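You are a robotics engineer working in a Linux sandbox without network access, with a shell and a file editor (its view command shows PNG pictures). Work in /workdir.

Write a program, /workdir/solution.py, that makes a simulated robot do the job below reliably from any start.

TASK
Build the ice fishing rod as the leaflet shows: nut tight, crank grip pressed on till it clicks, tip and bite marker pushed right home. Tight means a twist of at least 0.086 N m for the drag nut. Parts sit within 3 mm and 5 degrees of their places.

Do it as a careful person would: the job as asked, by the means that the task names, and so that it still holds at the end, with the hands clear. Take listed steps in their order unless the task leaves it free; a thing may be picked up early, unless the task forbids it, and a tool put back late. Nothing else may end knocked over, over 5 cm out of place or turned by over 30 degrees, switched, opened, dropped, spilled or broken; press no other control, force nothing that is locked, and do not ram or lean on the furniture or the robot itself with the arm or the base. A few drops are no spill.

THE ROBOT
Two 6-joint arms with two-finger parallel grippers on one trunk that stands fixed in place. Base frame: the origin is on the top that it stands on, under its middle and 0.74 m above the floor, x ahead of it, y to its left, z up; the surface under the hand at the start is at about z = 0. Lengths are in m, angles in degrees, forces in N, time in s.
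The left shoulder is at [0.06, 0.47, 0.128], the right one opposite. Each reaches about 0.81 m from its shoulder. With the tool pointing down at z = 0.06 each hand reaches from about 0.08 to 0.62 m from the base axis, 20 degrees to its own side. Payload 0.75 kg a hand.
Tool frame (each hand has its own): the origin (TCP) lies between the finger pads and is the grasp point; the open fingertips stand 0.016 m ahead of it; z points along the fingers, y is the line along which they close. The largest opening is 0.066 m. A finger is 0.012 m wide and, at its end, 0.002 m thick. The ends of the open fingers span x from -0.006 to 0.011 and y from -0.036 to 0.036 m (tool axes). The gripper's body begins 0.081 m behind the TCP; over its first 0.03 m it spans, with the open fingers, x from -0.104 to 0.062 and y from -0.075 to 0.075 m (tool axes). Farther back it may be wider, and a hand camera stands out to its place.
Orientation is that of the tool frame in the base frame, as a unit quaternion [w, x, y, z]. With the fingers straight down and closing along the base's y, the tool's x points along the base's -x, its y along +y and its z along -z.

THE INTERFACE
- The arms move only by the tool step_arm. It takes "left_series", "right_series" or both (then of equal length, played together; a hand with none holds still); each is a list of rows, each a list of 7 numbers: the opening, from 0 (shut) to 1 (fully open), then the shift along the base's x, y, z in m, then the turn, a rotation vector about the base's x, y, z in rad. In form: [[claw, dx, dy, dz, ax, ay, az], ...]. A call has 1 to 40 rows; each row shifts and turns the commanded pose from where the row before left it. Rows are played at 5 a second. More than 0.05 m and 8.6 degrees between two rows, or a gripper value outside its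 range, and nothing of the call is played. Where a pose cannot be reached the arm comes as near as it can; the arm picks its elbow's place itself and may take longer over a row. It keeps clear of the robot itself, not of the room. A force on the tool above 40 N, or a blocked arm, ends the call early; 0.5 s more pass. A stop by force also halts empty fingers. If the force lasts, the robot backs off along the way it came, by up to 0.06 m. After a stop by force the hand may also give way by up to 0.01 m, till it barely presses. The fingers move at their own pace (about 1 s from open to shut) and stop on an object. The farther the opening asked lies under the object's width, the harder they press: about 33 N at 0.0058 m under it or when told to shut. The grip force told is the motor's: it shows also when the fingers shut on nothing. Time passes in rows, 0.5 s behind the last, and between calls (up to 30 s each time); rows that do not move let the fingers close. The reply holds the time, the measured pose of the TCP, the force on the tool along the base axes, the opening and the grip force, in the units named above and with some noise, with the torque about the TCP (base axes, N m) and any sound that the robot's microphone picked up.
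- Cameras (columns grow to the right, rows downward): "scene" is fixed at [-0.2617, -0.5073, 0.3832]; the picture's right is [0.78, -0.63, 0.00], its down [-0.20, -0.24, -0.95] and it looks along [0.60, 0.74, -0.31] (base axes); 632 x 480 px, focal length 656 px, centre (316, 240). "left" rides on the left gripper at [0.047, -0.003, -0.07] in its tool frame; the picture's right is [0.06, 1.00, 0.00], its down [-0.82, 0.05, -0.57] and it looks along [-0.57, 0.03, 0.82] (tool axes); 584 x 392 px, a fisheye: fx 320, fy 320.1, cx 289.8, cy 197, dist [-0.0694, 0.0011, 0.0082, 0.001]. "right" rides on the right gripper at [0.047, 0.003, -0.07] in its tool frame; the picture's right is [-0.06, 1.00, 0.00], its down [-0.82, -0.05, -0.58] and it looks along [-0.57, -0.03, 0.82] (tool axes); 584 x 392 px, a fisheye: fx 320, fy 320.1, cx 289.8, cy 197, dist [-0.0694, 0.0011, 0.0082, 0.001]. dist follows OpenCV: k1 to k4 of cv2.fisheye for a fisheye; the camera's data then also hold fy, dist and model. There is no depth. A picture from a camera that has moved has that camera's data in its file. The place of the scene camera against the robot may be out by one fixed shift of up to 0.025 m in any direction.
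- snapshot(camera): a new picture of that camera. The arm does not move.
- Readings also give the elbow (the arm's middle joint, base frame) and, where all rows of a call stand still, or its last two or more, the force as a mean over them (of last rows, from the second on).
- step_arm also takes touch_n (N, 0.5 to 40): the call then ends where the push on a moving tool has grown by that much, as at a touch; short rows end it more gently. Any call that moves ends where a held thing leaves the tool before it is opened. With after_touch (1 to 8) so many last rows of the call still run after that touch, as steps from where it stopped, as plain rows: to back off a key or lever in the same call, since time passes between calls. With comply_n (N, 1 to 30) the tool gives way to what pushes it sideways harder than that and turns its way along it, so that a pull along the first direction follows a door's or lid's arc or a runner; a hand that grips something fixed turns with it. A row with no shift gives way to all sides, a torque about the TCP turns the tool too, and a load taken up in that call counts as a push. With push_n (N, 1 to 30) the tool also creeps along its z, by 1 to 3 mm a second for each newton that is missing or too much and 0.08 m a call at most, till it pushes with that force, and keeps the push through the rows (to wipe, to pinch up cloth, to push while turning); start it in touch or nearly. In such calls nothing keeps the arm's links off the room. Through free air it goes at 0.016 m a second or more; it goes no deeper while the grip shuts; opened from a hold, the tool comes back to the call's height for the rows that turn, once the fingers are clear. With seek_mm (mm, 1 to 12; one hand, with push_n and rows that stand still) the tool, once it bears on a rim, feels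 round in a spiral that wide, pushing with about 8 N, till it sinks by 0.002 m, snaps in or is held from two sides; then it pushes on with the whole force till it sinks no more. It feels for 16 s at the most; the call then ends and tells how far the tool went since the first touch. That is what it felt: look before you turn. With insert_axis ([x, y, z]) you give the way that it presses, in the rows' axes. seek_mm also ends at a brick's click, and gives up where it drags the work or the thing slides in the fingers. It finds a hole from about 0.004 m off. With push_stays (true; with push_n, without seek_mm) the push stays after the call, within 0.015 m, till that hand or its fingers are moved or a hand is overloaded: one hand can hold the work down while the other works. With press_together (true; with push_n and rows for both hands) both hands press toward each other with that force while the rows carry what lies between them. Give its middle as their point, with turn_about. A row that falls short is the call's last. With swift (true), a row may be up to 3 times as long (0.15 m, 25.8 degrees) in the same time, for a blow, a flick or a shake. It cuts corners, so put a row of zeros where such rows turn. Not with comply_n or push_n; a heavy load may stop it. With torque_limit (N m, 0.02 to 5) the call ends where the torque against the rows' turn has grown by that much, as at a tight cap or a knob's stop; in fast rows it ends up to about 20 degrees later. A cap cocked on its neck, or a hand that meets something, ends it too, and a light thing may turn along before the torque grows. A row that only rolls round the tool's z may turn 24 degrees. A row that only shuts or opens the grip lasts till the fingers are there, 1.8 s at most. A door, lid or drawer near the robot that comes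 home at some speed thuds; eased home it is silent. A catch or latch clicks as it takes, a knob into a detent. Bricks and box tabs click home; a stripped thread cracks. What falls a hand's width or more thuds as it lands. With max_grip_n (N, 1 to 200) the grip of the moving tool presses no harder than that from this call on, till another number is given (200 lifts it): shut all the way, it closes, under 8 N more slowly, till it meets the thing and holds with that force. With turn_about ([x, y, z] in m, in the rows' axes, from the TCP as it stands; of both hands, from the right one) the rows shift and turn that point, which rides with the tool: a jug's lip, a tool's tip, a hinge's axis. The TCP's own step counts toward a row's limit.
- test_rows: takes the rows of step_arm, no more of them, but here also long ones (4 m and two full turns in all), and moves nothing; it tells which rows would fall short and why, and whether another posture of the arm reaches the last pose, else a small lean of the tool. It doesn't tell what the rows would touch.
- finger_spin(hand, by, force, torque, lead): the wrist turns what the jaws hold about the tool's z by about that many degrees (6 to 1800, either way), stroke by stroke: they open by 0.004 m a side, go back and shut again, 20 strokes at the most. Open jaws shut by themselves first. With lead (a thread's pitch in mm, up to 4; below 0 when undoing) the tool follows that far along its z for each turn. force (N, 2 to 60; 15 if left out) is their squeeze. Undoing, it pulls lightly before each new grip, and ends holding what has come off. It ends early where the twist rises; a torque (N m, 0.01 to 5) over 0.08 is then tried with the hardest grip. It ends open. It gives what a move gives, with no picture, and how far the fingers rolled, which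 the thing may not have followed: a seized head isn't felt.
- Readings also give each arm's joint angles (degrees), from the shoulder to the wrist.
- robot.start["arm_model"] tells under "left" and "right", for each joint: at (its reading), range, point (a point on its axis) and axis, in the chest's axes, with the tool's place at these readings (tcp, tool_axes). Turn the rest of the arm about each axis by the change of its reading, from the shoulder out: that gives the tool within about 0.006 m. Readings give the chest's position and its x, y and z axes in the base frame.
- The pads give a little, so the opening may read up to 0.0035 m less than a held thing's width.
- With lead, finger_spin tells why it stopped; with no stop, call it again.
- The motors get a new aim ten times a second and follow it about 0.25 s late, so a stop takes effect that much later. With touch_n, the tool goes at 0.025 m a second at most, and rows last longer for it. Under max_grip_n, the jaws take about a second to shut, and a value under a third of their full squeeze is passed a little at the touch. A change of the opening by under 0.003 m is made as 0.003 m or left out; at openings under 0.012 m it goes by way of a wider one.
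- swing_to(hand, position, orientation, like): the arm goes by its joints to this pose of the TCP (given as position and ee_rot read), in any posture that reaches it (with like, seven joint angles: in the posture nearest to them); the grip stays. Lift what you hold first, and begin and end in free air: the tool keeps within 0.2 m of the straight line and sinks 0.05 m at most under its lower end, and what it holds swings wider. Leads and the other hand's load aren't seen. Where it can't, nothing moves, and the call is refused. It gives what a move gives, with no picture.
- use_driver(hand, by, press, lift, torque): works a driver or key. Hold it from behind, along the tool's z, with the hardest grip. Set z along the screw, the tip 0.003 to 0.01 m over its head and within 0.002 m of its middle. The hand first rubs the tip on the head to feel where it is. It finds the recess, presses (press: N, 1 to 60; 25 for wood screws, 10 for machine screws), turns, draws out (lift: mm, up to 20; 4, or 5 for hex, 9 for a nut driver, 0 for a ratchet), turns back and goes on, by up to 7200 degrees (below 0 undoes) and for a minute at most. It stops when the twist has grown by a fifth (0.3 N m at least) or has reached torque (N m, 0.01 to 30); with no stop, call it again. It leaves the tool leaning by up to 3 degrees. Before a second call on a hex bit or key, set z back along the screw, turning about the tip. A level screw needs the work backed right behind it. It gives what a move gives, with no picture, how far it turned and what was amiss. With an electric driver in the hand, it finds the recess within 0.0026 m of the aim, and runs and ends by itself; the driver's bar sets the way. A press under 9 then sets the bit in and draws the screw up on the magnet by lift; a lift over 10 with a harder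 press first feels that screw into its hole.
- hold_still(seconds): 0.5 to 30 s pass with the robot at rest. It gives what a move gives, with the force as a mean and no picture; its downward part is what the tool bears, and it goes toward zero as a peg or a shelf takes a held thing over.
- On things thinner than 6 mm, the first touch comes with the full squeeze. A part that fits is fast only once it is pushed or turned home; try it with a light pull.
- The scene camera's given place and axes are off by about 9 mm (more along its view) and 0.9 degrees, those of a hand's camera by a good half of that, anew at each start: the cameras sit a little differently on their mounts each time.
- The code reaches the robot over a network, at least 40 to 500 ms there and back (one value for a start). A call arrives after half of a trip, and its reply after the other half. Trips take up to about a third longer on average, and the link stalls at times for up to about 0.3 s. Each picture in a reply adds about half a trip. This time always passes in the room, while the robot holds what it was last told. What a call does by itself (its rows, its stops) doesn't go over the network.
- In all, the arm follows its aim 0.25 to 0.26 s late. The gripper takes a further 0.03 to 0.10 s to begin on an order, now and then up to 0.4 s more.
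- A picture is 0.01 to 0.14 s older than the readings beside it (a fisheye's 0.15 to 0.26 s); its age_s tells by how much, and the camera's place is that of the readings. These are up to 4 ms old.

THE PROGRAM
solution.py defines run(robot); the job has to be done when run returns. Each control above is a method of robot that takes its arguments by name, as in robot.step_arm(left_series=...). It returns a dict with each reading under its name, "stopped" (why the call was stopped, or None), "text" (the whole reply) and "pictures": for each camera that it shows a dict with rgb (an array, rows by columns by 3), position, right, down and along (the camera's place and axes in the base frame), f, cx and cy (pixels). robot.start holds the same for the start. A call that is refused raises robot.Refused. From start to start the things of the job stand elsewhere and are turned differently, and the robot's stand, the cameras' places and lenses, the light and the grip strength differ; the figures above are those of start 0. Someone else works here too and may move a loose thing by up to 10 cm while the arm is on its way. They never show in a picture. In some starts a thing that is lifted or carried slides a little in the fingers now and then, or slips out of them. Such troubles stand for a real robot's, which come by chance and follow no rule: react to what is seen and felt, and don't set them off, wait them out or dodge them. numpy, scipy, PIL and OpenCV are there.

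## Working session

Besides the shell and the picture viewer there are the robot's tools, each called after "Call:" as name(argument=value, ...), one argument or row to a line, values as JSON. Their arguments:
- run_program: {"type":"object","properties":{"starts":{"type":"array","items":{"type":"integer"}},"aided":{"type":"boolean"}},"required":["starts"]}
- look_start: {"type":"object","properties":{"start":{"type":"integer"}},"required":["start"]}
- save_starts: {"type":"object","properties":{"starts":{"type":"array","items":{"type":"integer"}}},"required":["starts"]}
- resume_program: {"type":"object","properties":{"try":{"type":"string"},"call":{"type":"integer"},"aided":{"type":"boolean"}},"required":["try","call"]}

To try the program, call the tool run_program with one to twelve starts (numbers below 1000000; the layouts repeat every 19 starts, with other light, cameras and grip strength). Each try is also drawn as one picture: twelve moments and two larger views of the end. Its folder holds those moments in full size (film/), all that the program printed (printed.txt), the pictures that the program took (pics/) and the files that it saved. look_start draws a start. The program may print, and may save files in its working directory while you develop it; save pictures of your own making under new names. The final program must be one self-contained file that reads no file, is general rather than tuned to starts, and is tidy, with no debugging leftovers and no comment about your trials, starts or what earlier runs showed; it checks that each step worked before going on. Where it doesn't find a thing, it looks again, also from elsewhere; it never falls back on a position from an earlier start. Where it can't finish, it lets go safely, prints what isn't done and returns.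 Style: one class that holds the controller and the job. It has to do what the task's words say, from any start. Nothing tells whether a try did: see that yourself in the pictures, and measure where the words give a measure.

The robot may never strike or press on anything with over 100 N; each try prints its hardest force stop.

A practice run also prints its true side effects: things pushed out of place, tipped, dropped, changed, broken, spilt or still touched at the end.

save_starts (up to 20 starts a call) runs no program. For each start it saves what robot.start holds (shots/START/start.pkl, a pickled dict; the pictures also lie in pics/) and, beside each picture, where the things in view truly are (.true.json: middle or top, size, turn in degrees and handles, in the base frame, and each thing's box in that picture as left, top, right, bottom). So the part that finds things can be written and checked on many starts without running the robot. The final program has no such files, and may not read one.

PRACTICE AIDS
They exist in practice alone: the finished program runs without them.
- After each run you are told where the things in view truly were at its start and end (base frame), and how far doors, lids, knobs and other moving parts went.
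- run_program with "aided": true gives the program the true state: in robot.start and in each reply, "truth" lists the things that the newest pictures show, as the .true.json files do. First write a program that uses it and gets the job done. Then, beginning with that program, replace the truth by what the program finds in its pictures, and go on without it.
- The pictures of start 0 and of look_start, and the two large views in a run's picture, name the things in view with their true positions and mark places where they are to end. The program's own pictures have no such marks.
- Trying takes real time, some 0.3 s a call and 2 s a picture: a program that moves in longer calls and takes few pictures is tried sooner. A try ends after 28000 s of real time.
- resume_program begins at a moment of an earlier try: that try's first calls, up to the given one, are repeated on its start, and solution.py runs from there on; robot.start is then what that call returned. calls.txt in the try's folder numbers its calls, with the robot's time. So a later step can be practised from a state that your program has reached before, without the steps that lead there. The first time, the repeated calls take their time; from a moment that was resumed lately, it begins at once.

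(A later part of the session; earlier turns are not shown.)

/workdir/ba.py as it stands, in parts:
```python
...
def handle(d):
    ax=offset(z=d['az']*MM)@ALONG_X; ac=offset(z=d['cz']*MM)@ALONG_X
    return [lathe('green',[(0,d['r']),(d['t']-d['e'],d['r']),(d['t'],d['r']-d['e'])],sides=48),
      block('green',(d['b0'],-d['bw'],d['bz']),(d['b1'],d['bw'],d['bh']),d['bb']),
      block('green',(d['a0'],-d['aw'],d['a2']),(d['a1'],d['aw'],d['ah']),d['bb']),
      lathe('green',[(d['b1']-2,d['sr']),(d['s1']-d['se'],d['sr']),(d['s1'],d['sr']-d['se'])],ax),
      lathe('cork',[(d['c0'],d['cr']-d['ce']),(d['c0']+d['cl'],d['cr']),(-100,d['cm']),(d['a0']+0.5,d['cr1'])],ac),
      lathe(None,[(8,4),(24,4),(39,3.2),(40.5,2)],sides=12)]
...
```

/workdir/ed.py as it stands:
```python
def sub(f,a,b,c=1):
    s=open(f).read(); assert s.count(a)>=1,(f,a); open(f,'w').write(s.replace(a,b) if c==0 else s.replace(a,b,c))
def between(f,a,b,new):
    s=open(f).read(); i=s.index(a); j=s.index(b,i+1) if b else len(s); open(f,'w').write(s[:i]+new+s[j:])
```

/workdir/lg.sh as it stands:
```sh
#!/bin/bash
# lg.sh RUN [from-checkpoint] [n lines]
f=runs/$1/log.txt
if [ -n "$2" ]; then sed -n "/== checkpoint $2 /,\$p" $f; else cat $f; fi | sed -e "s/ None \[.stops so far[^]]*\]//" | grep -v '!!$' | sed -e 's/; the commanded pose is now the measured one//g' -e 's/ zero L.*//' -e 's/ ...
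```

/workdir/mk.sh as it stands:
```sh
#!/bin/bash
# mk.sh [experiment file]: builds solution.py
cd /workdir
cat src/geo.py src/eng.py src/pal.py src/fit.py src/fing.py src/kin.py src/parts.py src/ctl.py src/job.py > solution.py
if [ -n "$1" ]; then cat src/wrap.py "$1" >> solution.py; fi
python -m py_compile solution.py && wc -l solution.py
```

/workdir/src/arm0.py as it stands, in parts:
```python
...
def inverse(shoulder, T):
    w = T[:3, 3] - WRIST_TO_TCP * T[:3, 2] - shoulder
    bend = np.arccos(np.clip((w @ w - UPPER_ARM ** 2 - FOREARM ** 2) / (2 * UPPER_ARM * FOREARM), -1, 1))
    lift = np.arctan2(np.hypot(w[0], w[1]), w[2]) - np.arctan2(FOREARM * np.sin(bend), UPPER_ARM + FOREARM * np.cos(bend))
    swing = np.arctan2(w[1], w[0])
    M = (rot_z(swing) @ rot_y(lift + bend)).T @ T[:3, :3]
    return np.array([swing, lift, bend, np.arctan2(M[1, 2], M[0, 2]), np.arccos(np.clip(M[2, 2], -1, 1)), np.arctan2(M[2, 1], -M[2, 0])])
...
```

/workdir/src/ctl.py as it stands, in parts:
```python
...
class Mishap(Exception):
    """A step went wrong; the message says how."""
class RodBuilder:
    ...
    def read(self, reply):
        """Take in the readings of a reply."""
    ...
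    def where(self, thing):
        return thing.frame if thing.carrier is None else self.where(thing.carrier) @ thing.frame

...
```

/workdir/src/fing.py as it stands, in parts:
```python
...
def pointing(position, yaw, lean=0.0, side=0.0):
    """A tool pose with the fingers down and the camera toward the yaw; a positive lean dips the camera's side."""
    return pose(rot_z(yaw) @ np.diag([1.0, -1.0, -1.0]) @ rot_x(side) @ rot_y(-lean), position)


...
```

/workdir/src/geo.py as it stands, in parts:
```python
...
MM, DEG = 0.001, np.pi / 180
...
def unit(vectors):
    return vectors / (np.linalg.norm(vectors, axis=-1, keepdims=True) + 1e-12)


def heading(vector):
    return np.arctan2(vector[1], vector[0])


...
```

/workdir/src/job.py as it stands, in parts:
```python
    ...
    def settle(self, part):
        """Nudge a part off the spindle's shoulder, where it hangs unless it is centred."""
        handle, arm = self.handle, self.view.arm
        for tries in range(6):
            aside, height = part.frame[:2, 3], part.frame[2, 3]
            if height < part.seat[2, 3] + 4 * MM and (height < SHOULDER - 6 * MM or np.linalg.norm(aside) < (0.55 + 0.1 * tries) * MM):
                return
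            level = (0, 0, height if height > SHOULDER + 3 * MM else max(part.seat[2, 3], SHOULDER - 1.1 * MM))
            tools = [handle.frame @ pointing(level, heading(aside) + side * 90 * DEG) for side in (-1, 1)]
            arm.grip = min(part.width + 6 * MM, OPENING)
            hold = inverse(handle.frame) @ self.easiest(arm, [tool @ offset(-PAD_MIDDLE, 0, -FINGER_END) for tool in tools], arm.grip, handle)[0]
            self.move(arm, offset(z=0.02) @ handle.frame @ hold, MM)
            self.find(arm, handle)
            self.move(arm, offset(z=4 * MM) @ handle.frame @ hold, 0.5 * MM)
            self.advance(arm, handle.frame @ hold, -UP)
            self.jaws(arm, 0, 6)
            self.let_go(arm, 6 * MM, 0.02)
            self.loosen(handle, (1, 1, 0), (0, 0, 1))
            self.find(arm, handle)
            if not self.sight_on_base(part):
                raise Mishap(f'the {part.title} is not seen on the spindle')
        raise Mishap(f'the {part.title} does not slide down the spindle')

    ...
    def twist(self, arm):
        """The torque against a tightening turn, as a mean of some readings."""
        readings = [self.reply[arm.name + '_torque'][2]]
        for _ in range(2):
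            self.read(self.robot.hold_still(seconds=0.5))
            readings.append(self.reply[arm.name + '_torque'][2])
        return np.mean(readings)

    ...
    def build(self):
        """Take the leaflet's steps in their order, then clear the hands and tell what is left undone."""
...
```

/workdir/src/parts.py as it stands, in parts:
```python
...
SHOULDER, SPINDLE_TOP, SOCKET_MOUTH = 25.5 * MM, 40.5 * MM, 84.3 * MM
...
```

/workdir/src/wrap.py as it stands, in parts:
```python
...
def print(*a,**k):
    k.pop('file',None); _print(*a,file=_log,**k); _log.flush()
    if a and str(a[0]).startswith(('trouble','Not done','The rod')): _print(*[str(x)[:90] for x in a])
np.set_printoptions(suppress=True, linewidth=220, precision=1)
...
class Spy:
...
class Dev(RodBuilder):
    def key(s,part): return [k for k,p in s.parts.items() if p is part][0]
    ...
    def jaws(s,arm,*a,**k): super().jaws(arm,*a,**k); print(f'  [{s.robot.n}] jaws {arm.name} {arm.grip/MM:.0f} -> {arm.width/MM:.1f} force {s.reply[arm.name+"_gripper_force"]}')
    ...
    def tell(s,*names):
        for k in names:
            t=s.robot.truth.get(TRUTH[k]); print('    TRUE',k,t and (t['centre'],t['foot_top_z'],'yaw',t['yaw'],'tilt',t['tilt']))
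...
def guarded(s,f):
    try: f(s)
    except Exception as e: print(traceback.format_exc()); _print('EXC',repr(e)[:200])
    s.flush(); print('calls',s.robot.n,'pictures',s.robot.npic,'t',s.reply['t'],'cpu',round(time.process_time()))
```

```bash
cd /workdir && python - <<'E'
from ed import *
sub('src/job.py','''            level = (0, 0, height if height > SHOULDER + 3 * MM else max(part.seat[2, 3], SHOULDER - 1.1 * MM))
            tools = [handle.frame @ pointing(level, heading(aside) + side * 90 * DEG) for side in (-1, 1)]
''','''            spot = np.append(-unit(aside) * min(tries, 3) * 0.4 * MM, height if height > SHOULDER + 3 * MM else SHOULDER - 0.5 * MM)
            tools = [handle.frame @ pointing(spot, heading(aside) + side * 90 * DEG) for side in (-1, 1)]
''')
sub('src/job.py','''        for _ in range(2):
            self.read(self.robot.hold_still(seconds=0.5))
            readings''','''        for _ in range(5):
            self.read(self.robot.hold_still(seconds=0.5))
            readings''')
E
cat > exp/drop2.py <<'E'
SPAN={'handle':(3,40),'cork':(4,30),'spool':(4,30),'brass':(4,30),'nut':(4,30),'crank':(4,40),'tip':(4,70),'marker':(4,70)}
class Drop(Dev):
    def grip(s,arm,part):
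        super().grip(arm,part)
        if not hasattr(part,'fuse'): part.fuse=np.random.default_rng(int(s.reply['t']*10)).uniform(*SPAN[s.key(part)])
        part.due=s.reply['t']+part.fuse
    def command(s,aims,**o):
        for arm in s.arms:
            part=arm.holds
            if part is None or part.carrier is not arm or arm.grip or not hasattr(part,'due'): continue
            path=aims.get(arm.name,[]); part.fuse=part.due-s.reply['t']; k=int(part.fuse/0.2)
            if k<len(path):
                part.fuse=part.due=1e9
                if k>0: super().command({n:p[:k] for n,p in aims.items()},**o)
                print('    DROP',s.key(part),'at',(inverse(s.where(s.handle))@s.where(part))[:3,3]/MM)
                s.jaws(arm,arm.width+0.01); s.jaws(arm,0); s.robot.snapshot(camera='scene'); s.tell(s.key(part)); s.reply['text']+=' left the tool'
                raise Mishap('test drop '+s.key(part))
        return super().command(aims,**o)
def run(robot): guarded(Drop(Spy(robot)),lambda s:s.build())
E
sed -i "s/if a and str(a\[0\]).startswith(('trouble','Not done','The rod')):/if a and str(a[0]).startswith(('trouble','Not done','The rod')) and 'test drop' not in str(a[-1]):/" src/wrap.py; ./mk.sh exp/drop2.py
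```

```text
1903 solution.py
```

Call:
run_program(
  starts=[41,42,43,48,49,50,51,52],
  aided=true,
)

```text
start 41: the program ran to its end; ended at 1200 s after 903 calls; force stops 1, the hardest at 50 N; side effects: none; picture: runs/038_start41/film.png
truly, at the start (base frame, m): rod handle middle [0.177, 0.062, 0.02], turned -116.0 degrees; cork washer middle [0.32, 0.135, 0.02], turned -90.0 degrees; red line spool middle [0.125, -0.239, 0.012], turned -177.0 degrees; brass washer middle [0.32, 0.08, 0.019], turned -90.0 degrees; yellow rod tip middle [0.281, -0.23, 0.02], turned -126.0 degrees; bite marker middle [0.252, -0.195, 0.02], turned -126.0 degrees; drag nut middle [0.394, 0.202, 0.007], turned -44.0 degrees; crank grip middle [0.282, 0.222, 0.01], turned -165.0 degrees; parts board middle [0.32, 0.15, 0.012], turned -90.0 degrees; tip rest middle [0.272, -0.204, 0.011], turned -126.0 degrees; leaflet middle [0.518, -0.079, 0.133], turned -87.0 degrees; woolly hat middle [0.521, 0.448, 0.093], turned -75.0 degrees
truly, at the end (base frame, m): rod handle middle [0.122, -0.062, 0.02], turned -90.0 degrees; red line spool middle [0.122, -0.096, 0.023], turned -92.0 degrees; brass washer middle [0.122, -0.095, 0.026], turned -16.0 degrees; yellow rod tip middle [0.122, -0.255, 0.013], turned -90.0 degrees; bite marker middle [0.252, -0.195, 0.02], turned -126.0 degrees; drag nut middle [0.122, -0.095, 0.034], turned 57.0 degrees; crank grip middle [0.122, -0.118, 0.038], turned 123.0 degrees; tip rest middle [0.272, -0.205, 0.011], turned -126.0 degrees; woolly hat middle [0.521, 0.448, 0.093], turned -75.0 degrees; ice fishing lure middle [0.53, -0.6, 0.006], turned -88.0 degrees; ice fishing lure middle [0.57, -0.52, 0.006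], turned -101.0 degrees
trouble: no grasp for the crank grip is within reach
trouble: stopped in row 8 (right hand): the force on the tool passed its limit at 50 N (the reading
trouble: not found: handle
trouble: not found: handle
trouble: not found: handle
trouble: not found: handle
Not done: tip, bite marker

start 42: the program ran to its end; ended at 679 s after 493 calls; force stops 0; side effects: none; picture: runs/038_start42/film.png
truly, at the start (base frame, m): rod handle middle [0.259, 0.259, 0.02], turned -114.0 degrees; cork washer middle [0.417, 0.225, 0.02], turned -91.0 degrees; red line spool middle [0.21, -0.09, 0.012], turned -46.0 degrees; brass washer middle [0.416, 0.17, 0.019], turned -91.0 degrees; yellow rod tip middle [0.399, -0.035, 0.02], turned -107.0 degrees; bite marker middle [0.36, -0.012, 0.02], turned -107.0 degrees; drag nut middle [0.519, 0.247, 0.007], turned 121.0 degrees; crank grip middle [0.397, 0.408, 0.006], turned -156.0 degrees; tip rest middle [0.383, -0.014, 0.011], turned -107.0 degrees; leaflet middle [0.602, -0.039, 0.133], turned -99.0 degrees; parts board middle [0.418, 0.24, 0.012], turned -91.0 degrees
truly, at the end (base frame, m): rod handle middle [0.165, 0.077, 0.02], turned -90.0 degrees; red line spool middle [0.165, 0.044, 0.023], turned 18.0 degrees; brass washer middle [0.151, 0.045, 0.026], turned 60.0 degrees; yellow rod tip middle [0.399, -0.035, 0.02], turned -107.0 degrees; bite marker middle [0.36, -0.012, 0.02], turned -107.0 degrees; drag nut middle [0.519, 0.247, 0.007], turned 121.0 degrees; crank grip middle [0.397, 0.408, 0.006], turned -156.0 degrees; parts board middle [0.418, 0.24, 0.012], turned -91.0 degrees
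trouble: not found: brass washer
trouble: not found: brass washer
trouble: not found: brass washer
trouble: not found: brass washer
trouble: not found: brass washer
Not done: brass washer, drag nut, crank grip, tip, bite marker

start 43: the program ran to its end; ended at 898 s after 718 calls; force stops 0; side effects: none; picture: runs/038_start43/film.png
truly, at the start (base frame, m): rod handle middle [0.173, 0.19, 0.02], turned -79.0 degrees; cork washer middle [0.356, 0.292, 0.02], turned -96.0 degrees; red line spool middle [0.184, -0.053, 0.012], turned 90.0 degrees; brass washer middle [0.35, 0.238, 0.019], turned -96.0 degrees; yellow rod tip middle [0.368, -0.066, 0.02], turned -100.0 degrees; bite marker middle [0.327, -0.047, 0.02], turned -100.0 degrees; drag nut middle [0.36, 0.337, 0.015], turned -96.0 degrees; crank grip middle [0.511, 0.334, 0.006], turned -168.0 degrees; ice fishing lure middle [0.58, -0.5, 0.006], turned -88.0 degrees; parts board middle [0.357, 0.307, 0.012], turned -96.0 degrees; ice fishing lure middle [0.62, -0.42, 0.006], turned -101.0 degrees; woolly hat middle [0.57, 0.548, 0.093], turned -75.0 degrees; cloudberry jar middle [0.63, -0.82, 0.053], turned -127.0 degrees
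truly, at the end (base frame, m): rod handle middle [0.241, 0.049, 0.02], turned -92.0 degrees; red line spool middle [0.24, 0.017, 0.023], turned 47.0 degrees; brass washer middle [0.24, 0.017, 0.026], turned -153.0 degrees; yellow rod tip middle [0.235, -0.137, 0.013], turned -92.0 degrees; bite marker middle [0.231, -0.248, 0.011], turned -92.0 degrees; drag nut middle [0.24, 0.016, 0.034], turned -84.0 degrees; crank grip middle [0.256, 0.033, 0.038], turned 173.0 degrees; parts board middle [0.356, 0.308, 0.012], turned -96.0 degrees; woolly hat middle [0.57, 0.548, 0.093], turned -75.0 degrees; ice fishing lure middle [0.58, -0.5, 0.006], turned -88.0 degrees; ice fishing lure middle [0.62, -0.42, 0.006], turned -101.0 degrees
The rod is built.

start 48: the program ran to its end; ended at 1425 s after 1022 calls; force stops 1, the hardest at 48 N; side effects: none; picture: runs/038_start48/film.png
truly, at the start (base frame, m): rod handle middle [0.126, -0.01, 0.02], turned -107.0 degrees; cork washer middle [0.36, 0.035, 0.02], turned -96.0 degrees; red line spool middle [0.107, -0.289, 0.012], turned 18.0 degrees; brass washer middle [0.354, -0.02, 0.019], turned -96.0 degrees; yellow rod tip middle [0.317, -0.21, 0.02], turned -93.0 degrees; bite marker middle [0.273, -0.196, 0.02], turned -93.0 degrees; drag nut middle [0.322, 0.252, 0.007], turned -96.0 degrees; crank grip middle [0.391, 0.271, 0.006], turned -98.0 degrees; parts board middle [0.361, 0.049, 0.012], turned -96.0 degrees; tip rest middle [0.295, -0.194, 0.011], turned -93.0 degrees; leaflet middle [0.555, -0.19, 0.133], turned -86.0 degrees; woolly hat middle [0.571, 0.398, 0.093], turned -75.0 degrees
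truly, at the end (base frame, m): rod handle middle [0.205, 0.034, 0.02], turned -90.0 degrees; red line spool middle [0.204, 0.0, 0.023], turned 157.0 degrees; brass washer middle [0.204, 0.0, 0.026], turned -83.0 degrees; yellow rod tip middle [0.204, -0.152, 0.013], turned -90.0 degrees; bite marker middle [0.204, -0.263, 0.011], turned -90.0 degrees; drag nut middle [0.205, 0.001, 0.034], turned -152.0 degrees; crank grip middle [0.183, 0.009, 0.038], turned 174.0 degrees; tip rest middle [0.295, -0.194, 0.011], turned -93.0 degrees; woolly hat middle [0.571, 0.398, 0.093], turned -75.0 degrees; leaflet middle [0.556, -0.19, 0.133], turned -86.0 degrees
trouble: stopped in row 3 (left hand): the held thing left the tool; the commanded pose is now the 
trouble: the tip is not where it was
trouble: the tip is not where it was
trouble: stopped in row 8 (right hand): the force on the tool passed its limit at 48 N (the reading
The rod is built.

start 49: the program ran to its end; ended at 314 s after 258 calls; force stops 0; side effects: none; picture: runs/038_start49/film.png
truly, at the start (base frame, m): rod handle middle [0.26, 0.105, 0.02], turned -148.0 degrees; cork washer middle [0.372, 0.366, 0.02], turned -116.0 degrees; red line spool middle [0.31, -0.203, 0.012], turned -43.0 degrees; brass washer middle [0.348, 0.317, 0.019], turned -116.0 degrees; yellow rod tip middle [0.479, 0.014, 0.02], turned -83.0 degrees; bite marker middle [0.433, 0.02, 0.02], turned -83.0 degrees; drag nut middle [0.377, 0.225, 0.007], turned -179.0 degrees; crank grip middle [0.551, 0.406, 0.006], turned 12.0 degrees; tip rest middle [0.455, 0.026, 0.011], turned -83.0 degrees; leaflet middle [0.636, 0.098, 0.133], turned -90.0 degrees; parts board middle [0.379, 0.38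, 0.012], turned -116.0 degrees
truly, at the end (base frame, m): rod handle middle [0.313, 0.031, 0.014], turned -103.0 degrees; cork washer middle [0.372, 0.366, 0.02], turned -116.0 degrees; red line spool middle [0.31, -0.203, 0.012], turned -43.0 degrees; brass washer middle [0.348, 0.317, 0.019], turned -116.0 degrees; yellow rod tip middle [0.479, 0.014, 0.02], turned -83.0 degrees; bite marker middle [0.433, 0.02, 0.02], turned -83.0 degrees; drag nut middle [0.377, 0.225, 0.007], turned -179.0 degrees; crank grip middle [0.551, 0.406, 0.006], turned 12.0 degrees; parts board middle [0.379, 0.38, 0.012], turned -116.0 degrees
trouble: the fingers did not close on the handle
trouble: the fingers did not close on the handle
trouble: the fingers did not close on the handle
trouble: the fingers did not close on the handle
trouble: the fingers did not close on the handle
Not done: handle, cork washer, spool, brass washer, drag nut, crank grip, tip, bite marker

start 50: the program ran to its end; ended at 847 s after 757 calls; force stops 0; side effects: none; picture: runs/038_start50/film.png
truly, at the start (base frame, m): rod handle middle [0.105, 0.172, 0.02], turned 128.0 degrees; cork washer middle [0.357, 0.269, 0.02], turned -86.0 degrees; red line spool middle [0.262, -0.114, 0.012], turned -97.0 degrees; brass washer middle [0.361, 0.214, 0.019], turned -86.0 degrees; yellow rod tip middle [0.339, 0.034, 0.02], turned -103.0 degrees; bite marker middle [0.298, 0.055, 0.02], turned -103.0 degrees; drag nut middle [0.434, 0.214, 0.007], turned 2.0 degrees; crank grip middle [0.475, 0.398, 0.006], turned -7.0 degrees; ice fishing lure middle [0.58, -0.45, 0.006], turned -88.0 degrees; parts board middle [0.356, 0.284, 0.012], turned -86.0 degrees; ice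 fishing lure middle [0.62, -0.37, 0.006], turned -101.0 degrees; woolly hat middle [0.57, 0.598, 0.093], turned -75.0 degrees; leaflet middle [0.577, 0.108, 0.133], turned -88.0 degrees; cloudberry jar middle [0.63, -0.77, 0.053], turned -127.0 degrees; tip rest middle [0.32, 0.054, 0.011], turned -103.0 degrees
truly, at the end (base frame, m): rod handle middle [0.202, 0.046, 0.02], turned -82.0 degrees; red line spool middle [0.206, 0.013, 0.017], turned -124.0 degrees; brass washer middle [0.36, 0.215, 0.019], turned -86.0 degrees; yellow rod tip middle [0.339, 0.034, 0.02], turned -103.0 degrees; bite marker middle [0.298, 0.055, 0.02], turned -103.0 degrees; drag nut middle [0.434, 0.214, 0.007], turned 2.0 degrees; crank grip middle [0.475, 0.398, 0.006], turned -7.0 degrees; parts board middle [0.356, 0.284, 0.012], turned -86.0 degrees; ice fishing lure middle [0.58, -0.45, 0.006], turned -88.0 degrees; woolly hat middle [0.57, 0.598, 0.093], turned -75.0 degrees; ice fishing lure middle [0.62, -0.37, 0.006], turned -101.0 degrees; tip rest middle [0.32, 0.054, 0.011], turned -103.0 degrees
trouble: the spool does not slide down the spindle
trouble: the spool does not slide down the spindle
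trouble: the spool does not slide down the spindle
trouble: the spool does not slide down the spindle
trouble: the spool does not slide down the spindle
Not done: spool, brass washer, drag nut, crank grip, tip, bite marker

start 51: the program ran to its end; ended at 955 s after 716 calls; force stops 0; side effects: none; picture: runs/038_start51/film.png
truly, at the start (base frame, m): rod handle middle [0.137, -0.197, 0.02], turned 168.0 degrees; cork washer middle [0.322, 0.074, 0.02], turned -120.0 degrees; red line spool middle [0.333, -0.186, 0.012], turned 124.0 degrees; brass washer middle [0.294, 0.027, 0.019], turned -120.0 degrees; yellow rod tip middle [0.457, -0.16, 0.02], turned -93.0 degrees; bite marker middle [0.414, -0.147, 0.02], turned -93.0 degrees; drag nut middle [0.441, 0.135, 0.007], turned -59.0 degrees; crank grip middle [0.299, 0.279, 0.006], turned -84.0 degrees; parts board middle [0.33, 0.087, 0.012], turned -120.0 degrees; tip rest middle [0.436, -0.144, 0.011], turned -93.0 degrees; leaflet middle [0.628, -0.123, 0.133], turned -92.0 degrees
truly, at the end (base frame, m): rod handle middle [0.181, 0.002, 0.02], turned -91.0 degrees; red line spool middle [0.18, -0.032, 0.023], turned -148.0 degrees; brass washer middle [0.179, -0.032, 0.026], turned 113.0 degrees; yellow rod tip middle [0.457, -0.16, 0.02], turned -93.0 degrees; bite marker middle [0.414, -0.147, 0.02], turned -93.0 degrees; drag nut middle [0.238, -0.098, 0.013], turned -16.0 degrees; crank grip middle [0.299, 0.279, 0.006], turned -84.0 degrees; tip rest middle [0.436, -0.144, 0.011], turned -93.0 degrees; woolly hat middle [0.621, 0.448, 0.093], turned -75.0 degrees; parts board middle [0.33, 0.087, 0.012], turned -120.0 degrees
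trouble: not found: drag nut
trouble: not found: drag nut
trouble: not found: drag nut
trouble: not found: drag nut
trouble: not found: drag nut
Not done: drag nut, crank grip, tip, bite marker

start 52: the program ran to its end; ended at 1115 s after 692 calls; force stops 0; side effects: none; picture: runs/038_start52/film.png
truly, at the start (base frame, m): rod handle middle [0.195, 0.165, 0.02], turned -77.0 degrees; cork washer middle [0.371, 0.215, 0.02], turned -87.0 degrees; red line spool middle [0.196, -0.147, 0.012], turned -74.0 degrees; brass washer middle [0.374, 0.16, 0.019], turned -87.0 degrees; yellow rod tip middle [0.445, -0.019, 0.02], turned -64.0 degrees; bite marker middle [0.4, -0.028, 0.02], turned -64.0 degrees; drag nut middle [0.442, 0.118, 0.007], turned 92.0 degrees; crank grip middle [0.437, 0.248, 0.006], turned 131.0 degrees; tip rest middle [0.418, -0.015, 0.011], turned -64.0 degrees; woolly hat middle [0.621, 0.548, 0.093], turned -75.0 degrees; parts board middle [0.37, 0.23, 0.012], turned -87.0 degrees; leaflet middle [0.623, 0.023, 0.133], turned -87.0 degrees
truly, at the end (base frame, m): rod handle middle [0.24, 0.041, 0.02], turned -87.0 degrees; red line spool middle [0.241, 0.008, 0.023], turned 150.0 degrees; yellow rod tip middle [0.445, -0.019, 0.02], turned -64.0 degrees; bite marker middle [0.4, -0.028, 0.02], turned -64.0 degrees; drag nut middle [0.241, 0.008, 0.035], turned 53.0 degrees; crank grip middle [0.437, 0.248, 0.006], turned 131.0 degrees; parts board middle [0.37, 0.23, 0.012], turned -87.0 degrees; woolly hat middle [0.621, 0.548, 0.093], turned -75.0 degrees
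trouble: the fingers did not close on the nut
trouble: not found: drag nut
trouble: not found: drag nut
trouble: not found: drag nut
trouble: not found: drag nut
Not done: drag nut, crank grip, tip, bite marker
```

```bash
cd /workdir; for s in 41 42 43 48 49 50 51 52; do echo "--- $s"; grep -A4 "DROP" runs/038_start$s/log.txt | grep "DROP\|TRUE" | sed -e 's/  */ /g' -e "s/'//g" | paste - - | cut -c1-150; done
```

```text
--- 41
 DROP cork at [ 0.4 0.9 35.3]	 TRUE cork ([0.191, -0.001, 0.01], [0.008, 0.011], yaw, 6.0, tilt, 0)
 DROP brass at [ 0.6 1.8 89.4]	 TRUE brass ([0.19, -0.002, 0.026], [0.025, 0.028], yaw, -32.0, tilt, 3)
 DROP crank at [129.6 -29.2 85.5]	 TRUE crank ([0.151, -0.152, 0.006], [-0.003, 0.015], yaw, 60.0, tilt, 88)
 DROP tip at [55.9 -0.6 13.5]	 TRUE tip ([0.155, -0.156, 0.013], [0.002, 0.024], yaw, -103.0, tilt, 24)
--- 42
 DROP cork at [ 0. 0.2 24.1]	 TRUE cork ([0.164, 0.045, 0.01], [0.008, 0.011], yaw, 13.0, tilt, 0)
 DROP spool at [ 1.1 -0. 41.7]	 TRUE spool ([0.165, 0.045, 0.023], [0.011, 0.036], yaw, 18.0, tilt, 0)
 DROP brass at [ 0.7 -2. 39.2]	 TRUE brass ([0.151, 0.045, 0.026], [0.025, 0.028], yaw, 60.0, tilt, 2)
--- 43
 DROP handle at [0. 0. 0.]	 TRUE handle ([0.251, 0.052, 0.02], [0.0, 0.041], yaw, -91.0, tilt, 0)
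 DROP cork at [-0.2 -0.7 40. ]	 TRUE cork ([0.249, 0.019, 0.01], [0.008, 0.011], yaw, 13.0, tilt, 0)
 DROP spool at [ 0.2 -0.6 14.4]	 TRUE spool ([0.248, 0.019, 0.023], [0.011, 0.035], yaw, 3.0, tilt, 0)
 DROP brass at [-0.1 -1.8 77.9]	 TRUE brass ([0.249, 0.016, 0.026], [0.025, 0.028], yaw, 142.0, tilt, 3)
 DROP nut at [-0.2 0.4 41.7]	 TRUE nut ([0.247, 0.018, 0.04], [0.033, 0.047], yaw, -71.0, tilt, 0)
 DROP crank at [-18.7 15.4 33.2]	 TRUE crank ([0.264, 0.035, 0.039], [0.026, 0.052], yaw, 159.0, tilt, 2)
--- 48
 DROP cork at [-0.7 -0.8 37.9]	 TRUE cork ([0.206, 0.002, 0.01], [0.008, 0.011], yaw, -5.0, tilt, 0)
 DROP spool at [ 2.1 0.7 68.2]	 TRUE spool ([0.205, 0.001, 0.023], [0.011, 0.036], yaw, 53.0, tilt, 0)
 DROP brass at [-1.4 0.8 44.9]	 TRUE brass ([0.205, 0.003, 0.026], [0.025, 0.028], yaw, 172.0, tilt, 3)
 DROP nut at [-0.4 -0. 40.1]	 TRUE nut ([0.205, -0.002, 0.04], [0.033, 0.047], yaw, -123.0, tilt, 0)
 DROP crank at [ -8.1 -19.5 76.1]	 TRUE crank ([0.183, 0.003, 0.039], [0.026, 0.051], yaw, 170.0, tilt, 0)
 DROP marker at [256.6 -0.4 12. ]	 TRUE marker ([0.208, -0.289, 0.006], [-0.001, 0.012], yaw, -89.0, tilt, 10)
 DROP handle at [0. 0. 0.]	
--- 49
 DROP handle at [0. 0. 0.]	 TRUE handle ([0.31, 0.032, 0.014], [-0.03, 0.059], yaw, -104.0, tilt, 134)
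--- 50
 DROP cork at [ 0.2 0.7 40.2]	 TRUE cork ([0.197, -0.006, 0.01], [0.008, 0.011], yaw, 21.0, tilt, 0)
 DROP spool at [-0.1 0.3 74. ]	 TRUE spool ([0.28, -0.029, 0.01], [-0.004, 0.025], yaw, 179.0, tilt, 175)
--- 51
 DROP cork at [-1.1 -0.9 37.4]	 TRUE cork ([0.198, -0.007, 0.01], [0.008, 0.011], yaw, -138.0, tilt, 0)
 DROP spool at [60.2 47.9 78.9]	 TRUE spool ([0.248, -0.072, 0.012], [0.0, 0.025], yaw, 162.0, tilt, 0)
 DROP brass at [-12.6 46.4 91.2]	 TRUE brass ([0.243, 0.008, 0.001], [0.0, 0.002], yaw, -166.0, tilt, 0)
 DROP handle at [0. 0. 0.]	 TRUE handle ([0.181, 0.002, 0.02], [0.0, 0.041], yaw, -90.0, tilt, 0)
 DROP nut at [ 1.3 0.7 44.5]	 TRUE nut ([0.238, -0.098, 0.013], [-0.005, 0.03], yaw, -16.0, tilt, 90)
--- 52
 DROP cork at [-0.1 -0.5 16.5]	 TRUE cork ([0.238, 0.008, 0.01], [0.008, 0.011], yaw, -156.0, tilt, 0)
 DROP spool at [-0.1 0.9 44.7]	 TRUE spool ([0.237, 0.008, 0.023], [0.011, 0.036], yaw, -8.0, tilt, 0)
 DROP brass at [ 1.1 1.3 46. ]	 TRUE brass ([0.24, 0.007, 0.027], [0.025, 0.028], yaw, -129.0, tilt, 3)
 DROP nut at [-33.2 71.5 85.2]	 TRUE nut ([0.306, 0.151, 0.007], [0.0, 0.014], yaw, -178.0, tilt, 180)
```

```bash
cd /workdir && ./lg.sh 038_start41 nut 140 165 | grep -v "track crank ok\|track spool ok" | head -75; echo; ./lg.sh 038_start48 tip 70 165 | head -64
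```

```text
== checkpoint nut call 419 t 564.6
 [424] p56 track handle ok 0.57/0.81 s0 err [3.5 2.2 0. ] yaw 0.6
 before grip crank [ 2.8 -0.1 12. ]
 [438] jaws left 0 -> 11.5 force 29.0
 [445] jaws left 20 -> 19.2 force 0.0
trouble: no grasp for the crank grip is within reach
== checkpoint r448 call 448 t 604.4
 [455] p62 track handle ok 0.70/0.68 s0 err [3.2 2.5 0.1] yaw 1.0
 [468] p65 track handle ok 0.62/0.81 s0 err [2.8 2.5 0.1] yaw 1.0
 before grip crank [ 3.4 0.3 14.4]
 [483] jaws right 0 -> 11.5 force 29.0
 DROP crank at [129.6 -29.2 85.5]
 [488] step_arm !! None ['heard: thud']
 [488] jaws right 21 -> 21.5 force 0.0
 [489] jaws right 0 -> 0.0 force 22.4
 TRUE crank ([0.151, -0.152, 0.006], [-0.003, 0.015], 'yaw', 60.0, 'tilt', 88)
trouble: test drop crank
== checkpoint r490 call 490 t 657.1
 [492] jaws right 10 -> 10.0 force 0.1
 [498] p71 track handle ok 0.68/0.68 s0 err [2.8 2.6 0.1] yaw 1.1
 [525] p77 track handle ok 0.59/0.82 s0 err [2.6 2.4 0.2] yaw 1.0
 before grip crank [ 3.3 -0. 12.1]
 [540] jaws right 0 -> 11.5 force 28.9
 [547] jaws right 20 -> 19.8 force 0.2
 before grip crank [ 4.1 0. 13.3]
 [565] jaws right 0 -> 11.5 force 29.1
 [572] p87 track handle ok 0.77/0.51 s0 err [2.2 2.4 0.2] yaw 1.2
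 [575] p88 track handle ok 0.78/0.44 s1 err [2.3 2.6 0.2] yaw 1.4
 feed crank grip left -0.4 at [-0.1 -1.5 -8.9] [0.0, 1.7, 6.1]
 [583] jaws right 18 -> 17.5 force 0.1
 [586] p89 track handle ok 0.80/0.53 s1 err [2. 2.9 0.2] yaw 1.3
 [590] p90 track handle ok 0.89/0.61 s0 err [2.3 2.6 0.2] yaw 1.2
 [591] jaws right 4 -> 3.0 force 0.0
 [603] step_arm !! None ['heard: snap']
 press 20 [3.7, 13.8, 13.0] [ 0.9 -0.9 0.9] True
 TRUE crank ([0.183, -0.025, 0.038], [0.025, 0.05], 'yaw', 111.0, 'tilt', 0)
== checkpoint crank call 605 t 817.7
 [608] p91 track tip ok 0.93/0.40 s0 err [ 5.2 3.5 -0. ] yaw 1.3
 [611] p92 track tip ok 0.91/0.45 s0 err [5.1 3.6 0. ] yaw 1.3
 [616] p93 track tip ok 0.88/0.48 s0 err [5. 3.6 0. ] yaw 1.2
 before grip tip [ 2.9 0.2 12.5]
 [621] jaws right 0 -> 12.5 force 29.0
 [624] p94 track tip ok 0.90/0.39 s0 err [ 4.5 3. -0.3] yaw 1.3 in hand [ 2.6 -0.1 11.5] axis [56.7 -0.2 -8.3]
 [629] p95 track handle ok 0.87/0.81 s1 err [3.1 2.4 0.2] yaw 1.2
 [635] jaws left 0 -> 26.0 force 28.6
 [640] p96 track tip ok 0.84/0.39 s0 err [ 4.5 0.1 -0. ] yaw 1.1 in hand [ 2.6 -0.1 11.4] axis [56.7 -0.1 -8.6]
 [640] p96 track handle ok 0.83/0.84 s1 err [1.7 1.4 0.2] yaw 1.1
 [644] p97 track tip ok 0.82/0.39 s0 err [3.8 1.4 0.3] yaw 1.4 in hand [ 2.7 -0.1 11.3] axis [56.7 -0. -8.5]
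 [644] p97 track handle ok 0.82/0.72 s1 err [1.6 0.8 0.2] yaw 1.0
 DROP tip at [55.9 -0.6 13.5]
 [661] jaws right 22 -> 22.5 force 0.1
 [662] jaws right 0 -> 12.5 force 28.9
 TRUE tip ([0.155, -0.156, 0.013], [0.002, 0.024], 'yaw', -103.0, 'tilt', 24)
trouble: test drop tip
== checkpoint r663 call 663 t 869.9
 [666] jaws left 42 -> 42.0 force 0.0
 [672] p99 track handle FAIL 0.00/0.75 s0 err [-92.1 -15.3 0. ] yaw 65.0
 [685] step_arm !! stopped in row 8 (right hand): the force on the tool passed its limit at 50 N (the readings are from after the stop) (hand on the other arm) ['sto
trouble: stopped in row 8 (right hand): the force on the tool passed its limit at 50 N (the readings are from after the stop) (hand on the other arm)
== checkpoint r685 call 685 t 900.2
 [693] jaws right 20 -> 20.3 force 0.0
 [696] p104 track tip ok 0.73/0.44 s0 err [6.6 0.9 0.5] yaw 0.6
 [709] p108 track tip ok 0.71/0.84 s0 err [6.7 0.8 0.5] yaw 0.7
 [712] jaws right 66 -> 65.8 force 0.0
 [714] p109 track tip ok 0.79/1.00 s1 err [6.5 0.7 0.2] yaw 0.7
 [714] p109 track marker ok 0.93/1.00 s0 err [ 4.7 3.4 -0. ] yaw 1.4
 [717] p110 track marker ok 0.95/0.54 s0 err [ 4.7 3.4 -0. ] yaw 1.2
 [720] p111 track tip ok 0.76/0.93 s0 err [6.3 1. 0.5] yaw 0.8
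 [720] p111 track marker ok 0.89/1.00 s0 err [ 4.7 3.4 -0. ] yaw 1.3
 [723] p112 track tip ok 0.53/0.42 s1 err [6.2 1.1 0.4] yaw 0.9
 [723] p112 track marker ok 0.97/1.00 s0 err [ 4.8 3.5 -0. ] yaw 1.2
 [726] p113 track tip ok 0.77/0.80 s0 err [6.2 1.1 0.1] yaw 0.9
 [726] p113 track marker ok 0.93/1.00 s0 err [ 4.9 3.5 -0.1] yaw 1.2
 [729] p114 track tip ok 0.92/0.80 s0 err [6.2 1.2 0.4] yaw 0.9
 [732] p115 track marker ok 0.82/1.00 s1 err [ 4.7 3.6 -0. ] yaw 1.3

== checkpoint tip call 656 t 948.0
 [659] p88 track marker ok 0.91/1.00 s1 err [ 1.3 -2.8 -0.1] yaw -0.8
 [662] p89 track marker ok 0.87/1.00 s0 err [ 1.3 -2.8 -0.1] yaw -0.9
 [666] p90 track marker ok 0.82/1.00 s0 err [ 1.2 -2.7 -0.1] yaw -0.9
 before grip marker [ 2.8 0.3 11.2]
 [672] jaws right 0 -> 10.1 force 22.8
 [675] p91 track marker ok 0.84/0.64 s0 err [ 0.4 -1.9 -0.6] yaw -0.1 in hand [ 2. 0. 10.9] axis [57.3 0. 0. ]
 [680] p92 track handle ok 0.87/0.79 s1 err [ 1.4 -2.3 0. ] yaw 0.0
 [684] jaws left 0 -> 25.9 force 22.9
 [689] p93 track tip ok 0.96/0.29 s1 err [ 1.4 -1.9 -0.8] yaw -0.5 on handle [53.9 -0.2 12.9] axis [57.3 -0.1 0.2] TRUE z [0.004, 0.023] tilt 15
 [693] p94 track marker ok 0.87/0.64 s0 err [ 0.3 -2. 0.5] yaw -0.6 in hand [ 1.9 0. 11.1] axis [57.3 0.2 -0.2]
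 [693] p94 track tip ok 0.98/0.72 s0 err [ 0.7 -1.9 -0.1] yaw -0.4 on handle [53.9 -0.2 12.6] axis [57.3 -0.1 0.3] TRUE z [0.004, 0.023] tilt 15
 DROP marker at [256.6 -0.4 12. ]
 [695] jaws right 20 -> 20.2 force 0.0
 [696] jaws right 0 -> 9.4 force 23.3
 TRUE marker ([0.208, -0.289, 0.006], [-0.001, 0.012], 'yaw', -89.0, 'tilt', 10)
trouble: test drop marker
== checkpoint r697 call 697 t 996.7
 [700] jaws left 42 -> 42.1 force 0.0
 [706] p96 track handle ok 0.78/0.86 s0 err [ 0.1 -1.8 0. ] yaw -0.3
 [711] p97 track handle ok 0.88/0.80 s1 err [ 0.5 -1.4 0. ] yaw -0.4
 [717] jaws left 0 -> 26.3 force 22.9
 [722] p98 track tip ok 0.99/0.27 s1 err [ 1.1 -1.8 0.1] yaw -0.5 on handle [53.8 -0.1 12.6] axis [57.3 -0.1 0.3] TRUE z [0.004, 0.023] tilt 15
 [726] p99 track marker ok 0.82/0.62 s4 err [ 0.1 -2.3 -1.6] yaw -0.7 in hand [ 4.4 -0.1 18.4] axis [57.1 0.4 -4.7]
 [726] p99 track tip ok 0.91/0.82 s0 err [ 1.2 -1.7 -0.2] yaw -0.5 on handle [53.8 -0.1 12.4] axis [57.3 -0.1 0.4] TRUE z [0.004, 0.023] tilt 15
 [732] p100 track marker ok 0.93/0.62 s0 err [ 0.7 -1.5 0.4] yaw -0.1 in hand [ 4.2 -0.1 18.6] axis [57.1 0.5 -4.6]
 [732] p100 track handle ok 0.81/0.51 s0 err [ 1.7 -1. 0. ] yaw -0.7
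 [732] p100 track tip ok 0.89/1.00 s0 err [ 1. -1.6 -0.2] yaw -0.7 on handle [53.8 -0.2 12.4] axis [57.3 0. 0.4] TRUE z [0.004, 0.023] tilt 15
 feed bite marker left -0.5 at [ 0.2 -0.2 -18.5] [-7.4, -10.3, -1.0]
 push 6 -0.4 [1.6, -4.7, -1.1] [0.7, 7.3, 1.7]
 push 11 -0.4 [-0.2, -11.8, -2.0] [-2.3, 8.9, 1.7]
 [747] step_arm !! stopped in row 1 (right hand): the held thing left the tool ['stopped in row 1 (right hand): the held thing left the tool']
 push 16 -9.1 [-2.9, -6.0, -1.0] [1.4, -0.8, 1.5]
 [751] p101 track marker ok 0.77/0.38 s22 err [-4.5 -2.9 3.6] yaw 5.5 in hand [-12.1 -0.7 22.3] axis [57. -5.7 1.2]
 [751] p101 track handle ok 0.78/0.28 s1 err [ 1.6 -0.7 0. ] yaw 0.1
 [751] p101 track tip ok 0.61/0.37 s1 err [ 1. -1.6 0.9] yaw 0.1 on handle [53.8 -0.1 12.8] axis [57.3 -0. 0.1] TRUE z [0.002, 0.023] tilt 15
 [755] p102 track marker ok 0.94/0.32 s9 err [ 2. -2. 3.1] yaw -0.8 in hand [-23.4 -0.5 24.7] axis [56.4 -5.4 8.5]
 [755] p102 track tip ok 0.91/0.62 s0 err [ 1.1 -1.7 0.9] yaw 0.2 on handle [53.8 -0.1 12.8] axis [57.3 -0. -0. ] TRUE z [0.002, 0.023] tilt 15
 [758] p103 track marker ok 0.89/0.28 s15 err [ 0.9 -2.2 3.8] yaw 0.4 in hand [-34.4 0.7 24.9] axis [55.3 -6.7 13.3]
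 [758] p103 track tip ok 0.81/0.53 s1 err [ 1. -2.1 0.9] yaw 0.1 on handle [53.8 -0.1 12.6] axis [57.3 -0. 0.2] TRUE z [0.002, 0.023] tilt 16
 [761] p104 track marker ok 0.79/0.25 s16 err [ 0.8 -4.7 8.4] yaw -1.4 in hand [-41.8 1.8 18.7] axis [56.8 -6.4 4.6]
 [761] p104 track tip ok 0.99/0.38 s1 err [ 1. -1.8 0.9] yaw 0.2 on handle [53.8 -0.1 12.8] axis [57.3 -0. 0. ] TRUE z [0.002, 0.023] tilt 16
 feed bite marker left -0.0 at [ -0.6 -1.1 -18.1] [-7.4, -9.0, -1.8]
 push 6 -2.4 [2.9, 0.0, -1.9] [1.7, 0.4, 0.6]
 push 11 -7.1 [-0.8, -2.8, -2.7] [0.1, 1.8, -0.9]
 [778] p105 track marker ok 0.80/0.26 s5 err [ 1.1 -12.9 10.6] yaw -0.2 in hand [-45.9 1.8 12.4] axis [54.4 -9.1 15.5]
 [778] p105 track tip ok 0.82/0.45 s1 err [ 1.3 -2.1 -2.1] yaw 0.4 on handle [53.8 -0.1 12.6] axis [57.3 -0. 0.3] TRUE z [0.005, 0.025] tilt 17
 [782] p106 track marker ok 0.79/0.34 s13 err [ 0.8 -8.3 10.4] yaw -2.4 in hand [-49.1 2.8 8.1] axis [ 54.4 -10.3 14.6]
 [782] p106 track tip ok 0.50/0.13 s0 err [ 1.3 -2.1 -1.1] yaw 0.3 on handle [53.8 -0.1 12.6] axis [57.3 -0. 0.3] TRUE z [0.004, 0.024] tilt 17
 [785] p107 track marker ok 0.76/0.42 s8 err [ -0. -11.6 12.5] yaw -2.6 in hand [-49.1 3.5 2.6] axis [ 54.4 -11.3 13.9]
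 [785] p107 track tip FAIL 0.35/0.11 s0 err [ 1.3 -2.1 -1.1] yaw 0.3 on handle [53.8 -0.1 12.6] axis [57.3 -0. 0.3] TRUE z [0.003, 0.024] tilt 17
trouble: the tip is not where it was
== checkpoint r785 call 785 t 1103.4
 [787] jaws right 10 -> 10.1 force 0.0
 [789] jaws left 42 -> 42.5 force 0.0
 [795] p108 track handle ok 0.79/0.87 s0 err [1.1 0.4 0. ] yaw 0.0
 [800] p109 track tip ok 0.87/0.36 s0 err [ 0.2 -0.4 -0.1] yaw 0.0 on handle [53.8 -0.1 12.6] axis [57.3 -0. 0.2] TRUE z [0.003, 0.023] tilt 17
 [800] p109 track marker ok 0.93/1.00 s0 err [ 0.5 -3.1 -0.2] yaw 0.4 on handle [ 3.6 0.5 194.9] axis [ 8.3 3.4 56.6]
 [804] p110 track tip ok 0.98/0.33 s0 err [ 0.2 -0.4 -0.2] yaw 0.0 on handle [53.8 -0.1 12.7] axis [57.3 -0. 0.1] TRUE z [0.003, 0.023] tilt 17
 [804] p110 track marker ok 0.93/1.00 s0 err [ 0.6 -3.2 -0.2] yaw 0.5 on handle [ 3.5 0.5 195. ] axis [ 8.1 3.3 56.6]
 [809] p111 track handle ok 0.88/0.80 s1 err [ 1.1 -0. 0. ] yaw 0.0
 [817] jaws left 0 -> 26.3 force 23.0
 [823] p112 track tip ok 0.87/1.00 s0 err [ 1. -1.1 0.1] yaw 0.3 on handle [53.8 -0.1 12.9] axis [57.3 -0. -0. ] TRUE z [0.004, 0.023] tilt 17
 [823] p112 track marker ok 0.95/1.00 s1 err [ 0.4 -2.2 1.6] yaw 0.2 on handle [ 2.9 0.5 193.8] axis [ 8.4 3.2 56.6]
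```

```bash
cd /workdir && ./lg.sh 038_start48 r785 70 150 | tail -58 | grep -v "track tip ok" | head -48; ./lg.sh 038_start48 "" 400 150 | grep -B5 -A1 "^trouble: stopped in row 3"; ./lg.sh 038_start41 nut 14 150 | grep crank
```

```text
 [829] p113 track marker ok 0.87/1.00 s0 err [ 0.3 -1.9 1.8] yaw 0.1 on handle [ 2.7 0.5 193.8] axis [ 8.7 3.2 56.5]
 [833] p114 track marker ok 0.86/1.00 s0 err [ 0.1 -1.9 1.9] yaw 0.1 on handle [ 2.6 0.5 193.9] axis [ 8.9 3.1 56.5]
 before grip marker [ 2.8 0.1 11.4]
 [834] jaws right 0 -> 10.1 force 23.6
 push 6 10.5 [0.5, -4.1, -1.2] [-2.6, 4.9, -1.3]
 push 11 9.7 [2.7, -4.8, 0.9] [0.7, 10.5, -3.0]
 push 16 9.2 [2.6, -13.7, -1.1] [4.9, 13.0, 1.5]
 push 16 9.1 [2.0, -14.8, 0.0] [4.0, 15.7, 2.2]
 [844] p115 track tip FAIL 0.13/0.39 s0 err [ 16.4 -4.9 -22. ] yaw 4.8 on handle [53.8 -0. 12.4] axis [57.3 -0.1 0.4] TRUE z [0.019, 0.05] tilt 9
trouble: the tip is not where it was
== checkpoint r844 call 844 t 1182.7
 [847] jaws left 43 -> 42.8 force 0.1
 [853] p116 track handle FAIL 0.00/0.87 s0 err [-214.1 -87.5 0. ] yaw 72.9
 [866] step_arm !! stopped in row 8 (right hand): the force on the tool passed its limit at 48 N (the readings are from after the stop) (hand on the o
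trouble: stopped in row 8 (right hand): the force on the tool passed its limit at 48 N (the readings are from after the stop) (hand on the other arm)
== checkpoint r866 call 866 t 1217.3
 [874] jaws right 17 -> 17.3 force 0.0
 [877] p121 track marker ok 0.98/0.77 s1 err [ 0.6 -0.7 -1. ] yaw -0.1
 [887] p124 track handle ok 0.80/0.75 s0 err [ 2.4 -3.3 0. ] yaw 2.9
 [887] p124 search handle ok 0.80/0.75 s0 err [ 2.4 -3.3 0. ] yaw 2.9
 [890] p125 track handle ok 0.75/0.76 s25 err [1. 0.8 0.2] yaw -0.2
 [893] p126 track handle ok 0.81/0.61 s14 err [2.1 0.8 0.3] yaw -0.2
 [899] p127 track handle ok 0.79/0.57 s8 err [3. 0.9 0.3] yaw -0.3
 before grip handle [-39.4 -0.3 22.6]
 [903] jaws left 0 -> 23.4 force 23.2
 [906] p128 track handle ok 0.78/0.48 s2 err [ 3.1 1.5 31. ] yaw -0.4 in hand [-39.8 -0.2 23. ] axis [ 10.2 0.4 -56.4]
 [907] step_arm !! stopped in row 4 (left hand): the held thing left the tool ['stops so far: 1, the hardest at 48 N', 'stopped in row 4 (left hand): 
 DROP handle at [0. 0. 0.]
 [908] jaws left 10 -> 10.1 force 0.1
 [909] jaws left 0 -> 0.0 force 19.0
 TRUE handle ([0.435, 0.026, 0.026], [-0.002, 0.053], 'yaw', -162.0, 'tilt', 3)
trouble: test drop handle
== checkpoint r910 call 910 t 1280.6
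 [913] jaws left 10 -> 10.1 force 0.0
 [918] p130 track handle ok 0.73/0.77 s7 err [ 2.1 -1. 0.1] yaw -0.5
 [921] p131 track handle ok 0.82/0.75 s12 err [ 2.8 -0.1 0.2] yaw -0.3
 [924] p132 track handle ok 0.84/0.59 s8 err [3.3 0.4 0.3] yaw -0.3
 [929] p133 track handle ok 0.77/0.59 s6 err [3.7 0.6 0.3] yaw -0.3
 before grip handle [-38.3 0.2 20.7]
 [933] jaws left 0 -> 23.0 force 23.0
 [936] p134 track handle ok 0.81/0.44 s1 err [ 4.2 0.3 31. ] yaw -0.4 in hand [-40. -0. 20.3] axis [ 10. 0.2 -56.4]
 [940] jaws left 31 -> 31.3 force 0.1
 [943] p135 track handle ok 0.91/0.64 s1 err [ 2.3 -0.8 -0. ] yaw -0.1
 [955] p138 track marker ok 0.92/1.00 s0 err [ 1.2 -0.9 -1.2] yaw -0.2
 [958] p139 track marker ok 0.93/1.00 s0 err [ 0.9 -1. -1.1] yaw -0.2
 [963] p140 track marker ok 0.89/1.00 s0 err [ 0.7 -0.9 -1. ] yaw -0.3
 before grip marker [ 2.8 -0.2 11.7]
 [965] jaws right 0 -> 10.4 force 23.2
 [261] jaws left 0 -> 23.4 force 23.2
 TRUE nut ([0.205, -0.002, 0.04], [0.033, 0.047], 'yaw', -123.0, 'tilt', 0)
trouble: test drop nut
== checkpoint r262 call 262 t 328.2
 [265] step_arm !! stopped in row 3 (left hand): the held thing left the tool ['stopped in row 3 (left hand): the held thing left the tool']
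trouble: stopped in row 3 (left hand): the held thing left the tool
== checkpoint r265 call 265 t 332.7
 [428] p57 track crank ok 0.83/1.00 s1 err [ 0.5 4.9 -0.1]
 [431] p58 track crank ok 0.77/1.00 s2 err [0.2 4.6 0.3]
 [435] p59 track crank ok 0.79/1.00 s0 err [0.1 4.5 0.1]
 before grip crank [ 2.8 -0.1 12. ]
 [441] p60 track crank ok 0.76/0.58 s3 err [ 0.1 5.3 -0.3] in hand [ 3.7 0.3 13.7] axis [-56.8 0.9 7.1]
 [448] p61 track crank ok 0.78/1.00 s0 err [5.7 0.3 1.3]
trouble: no grasp for the crank grip is within reach
```

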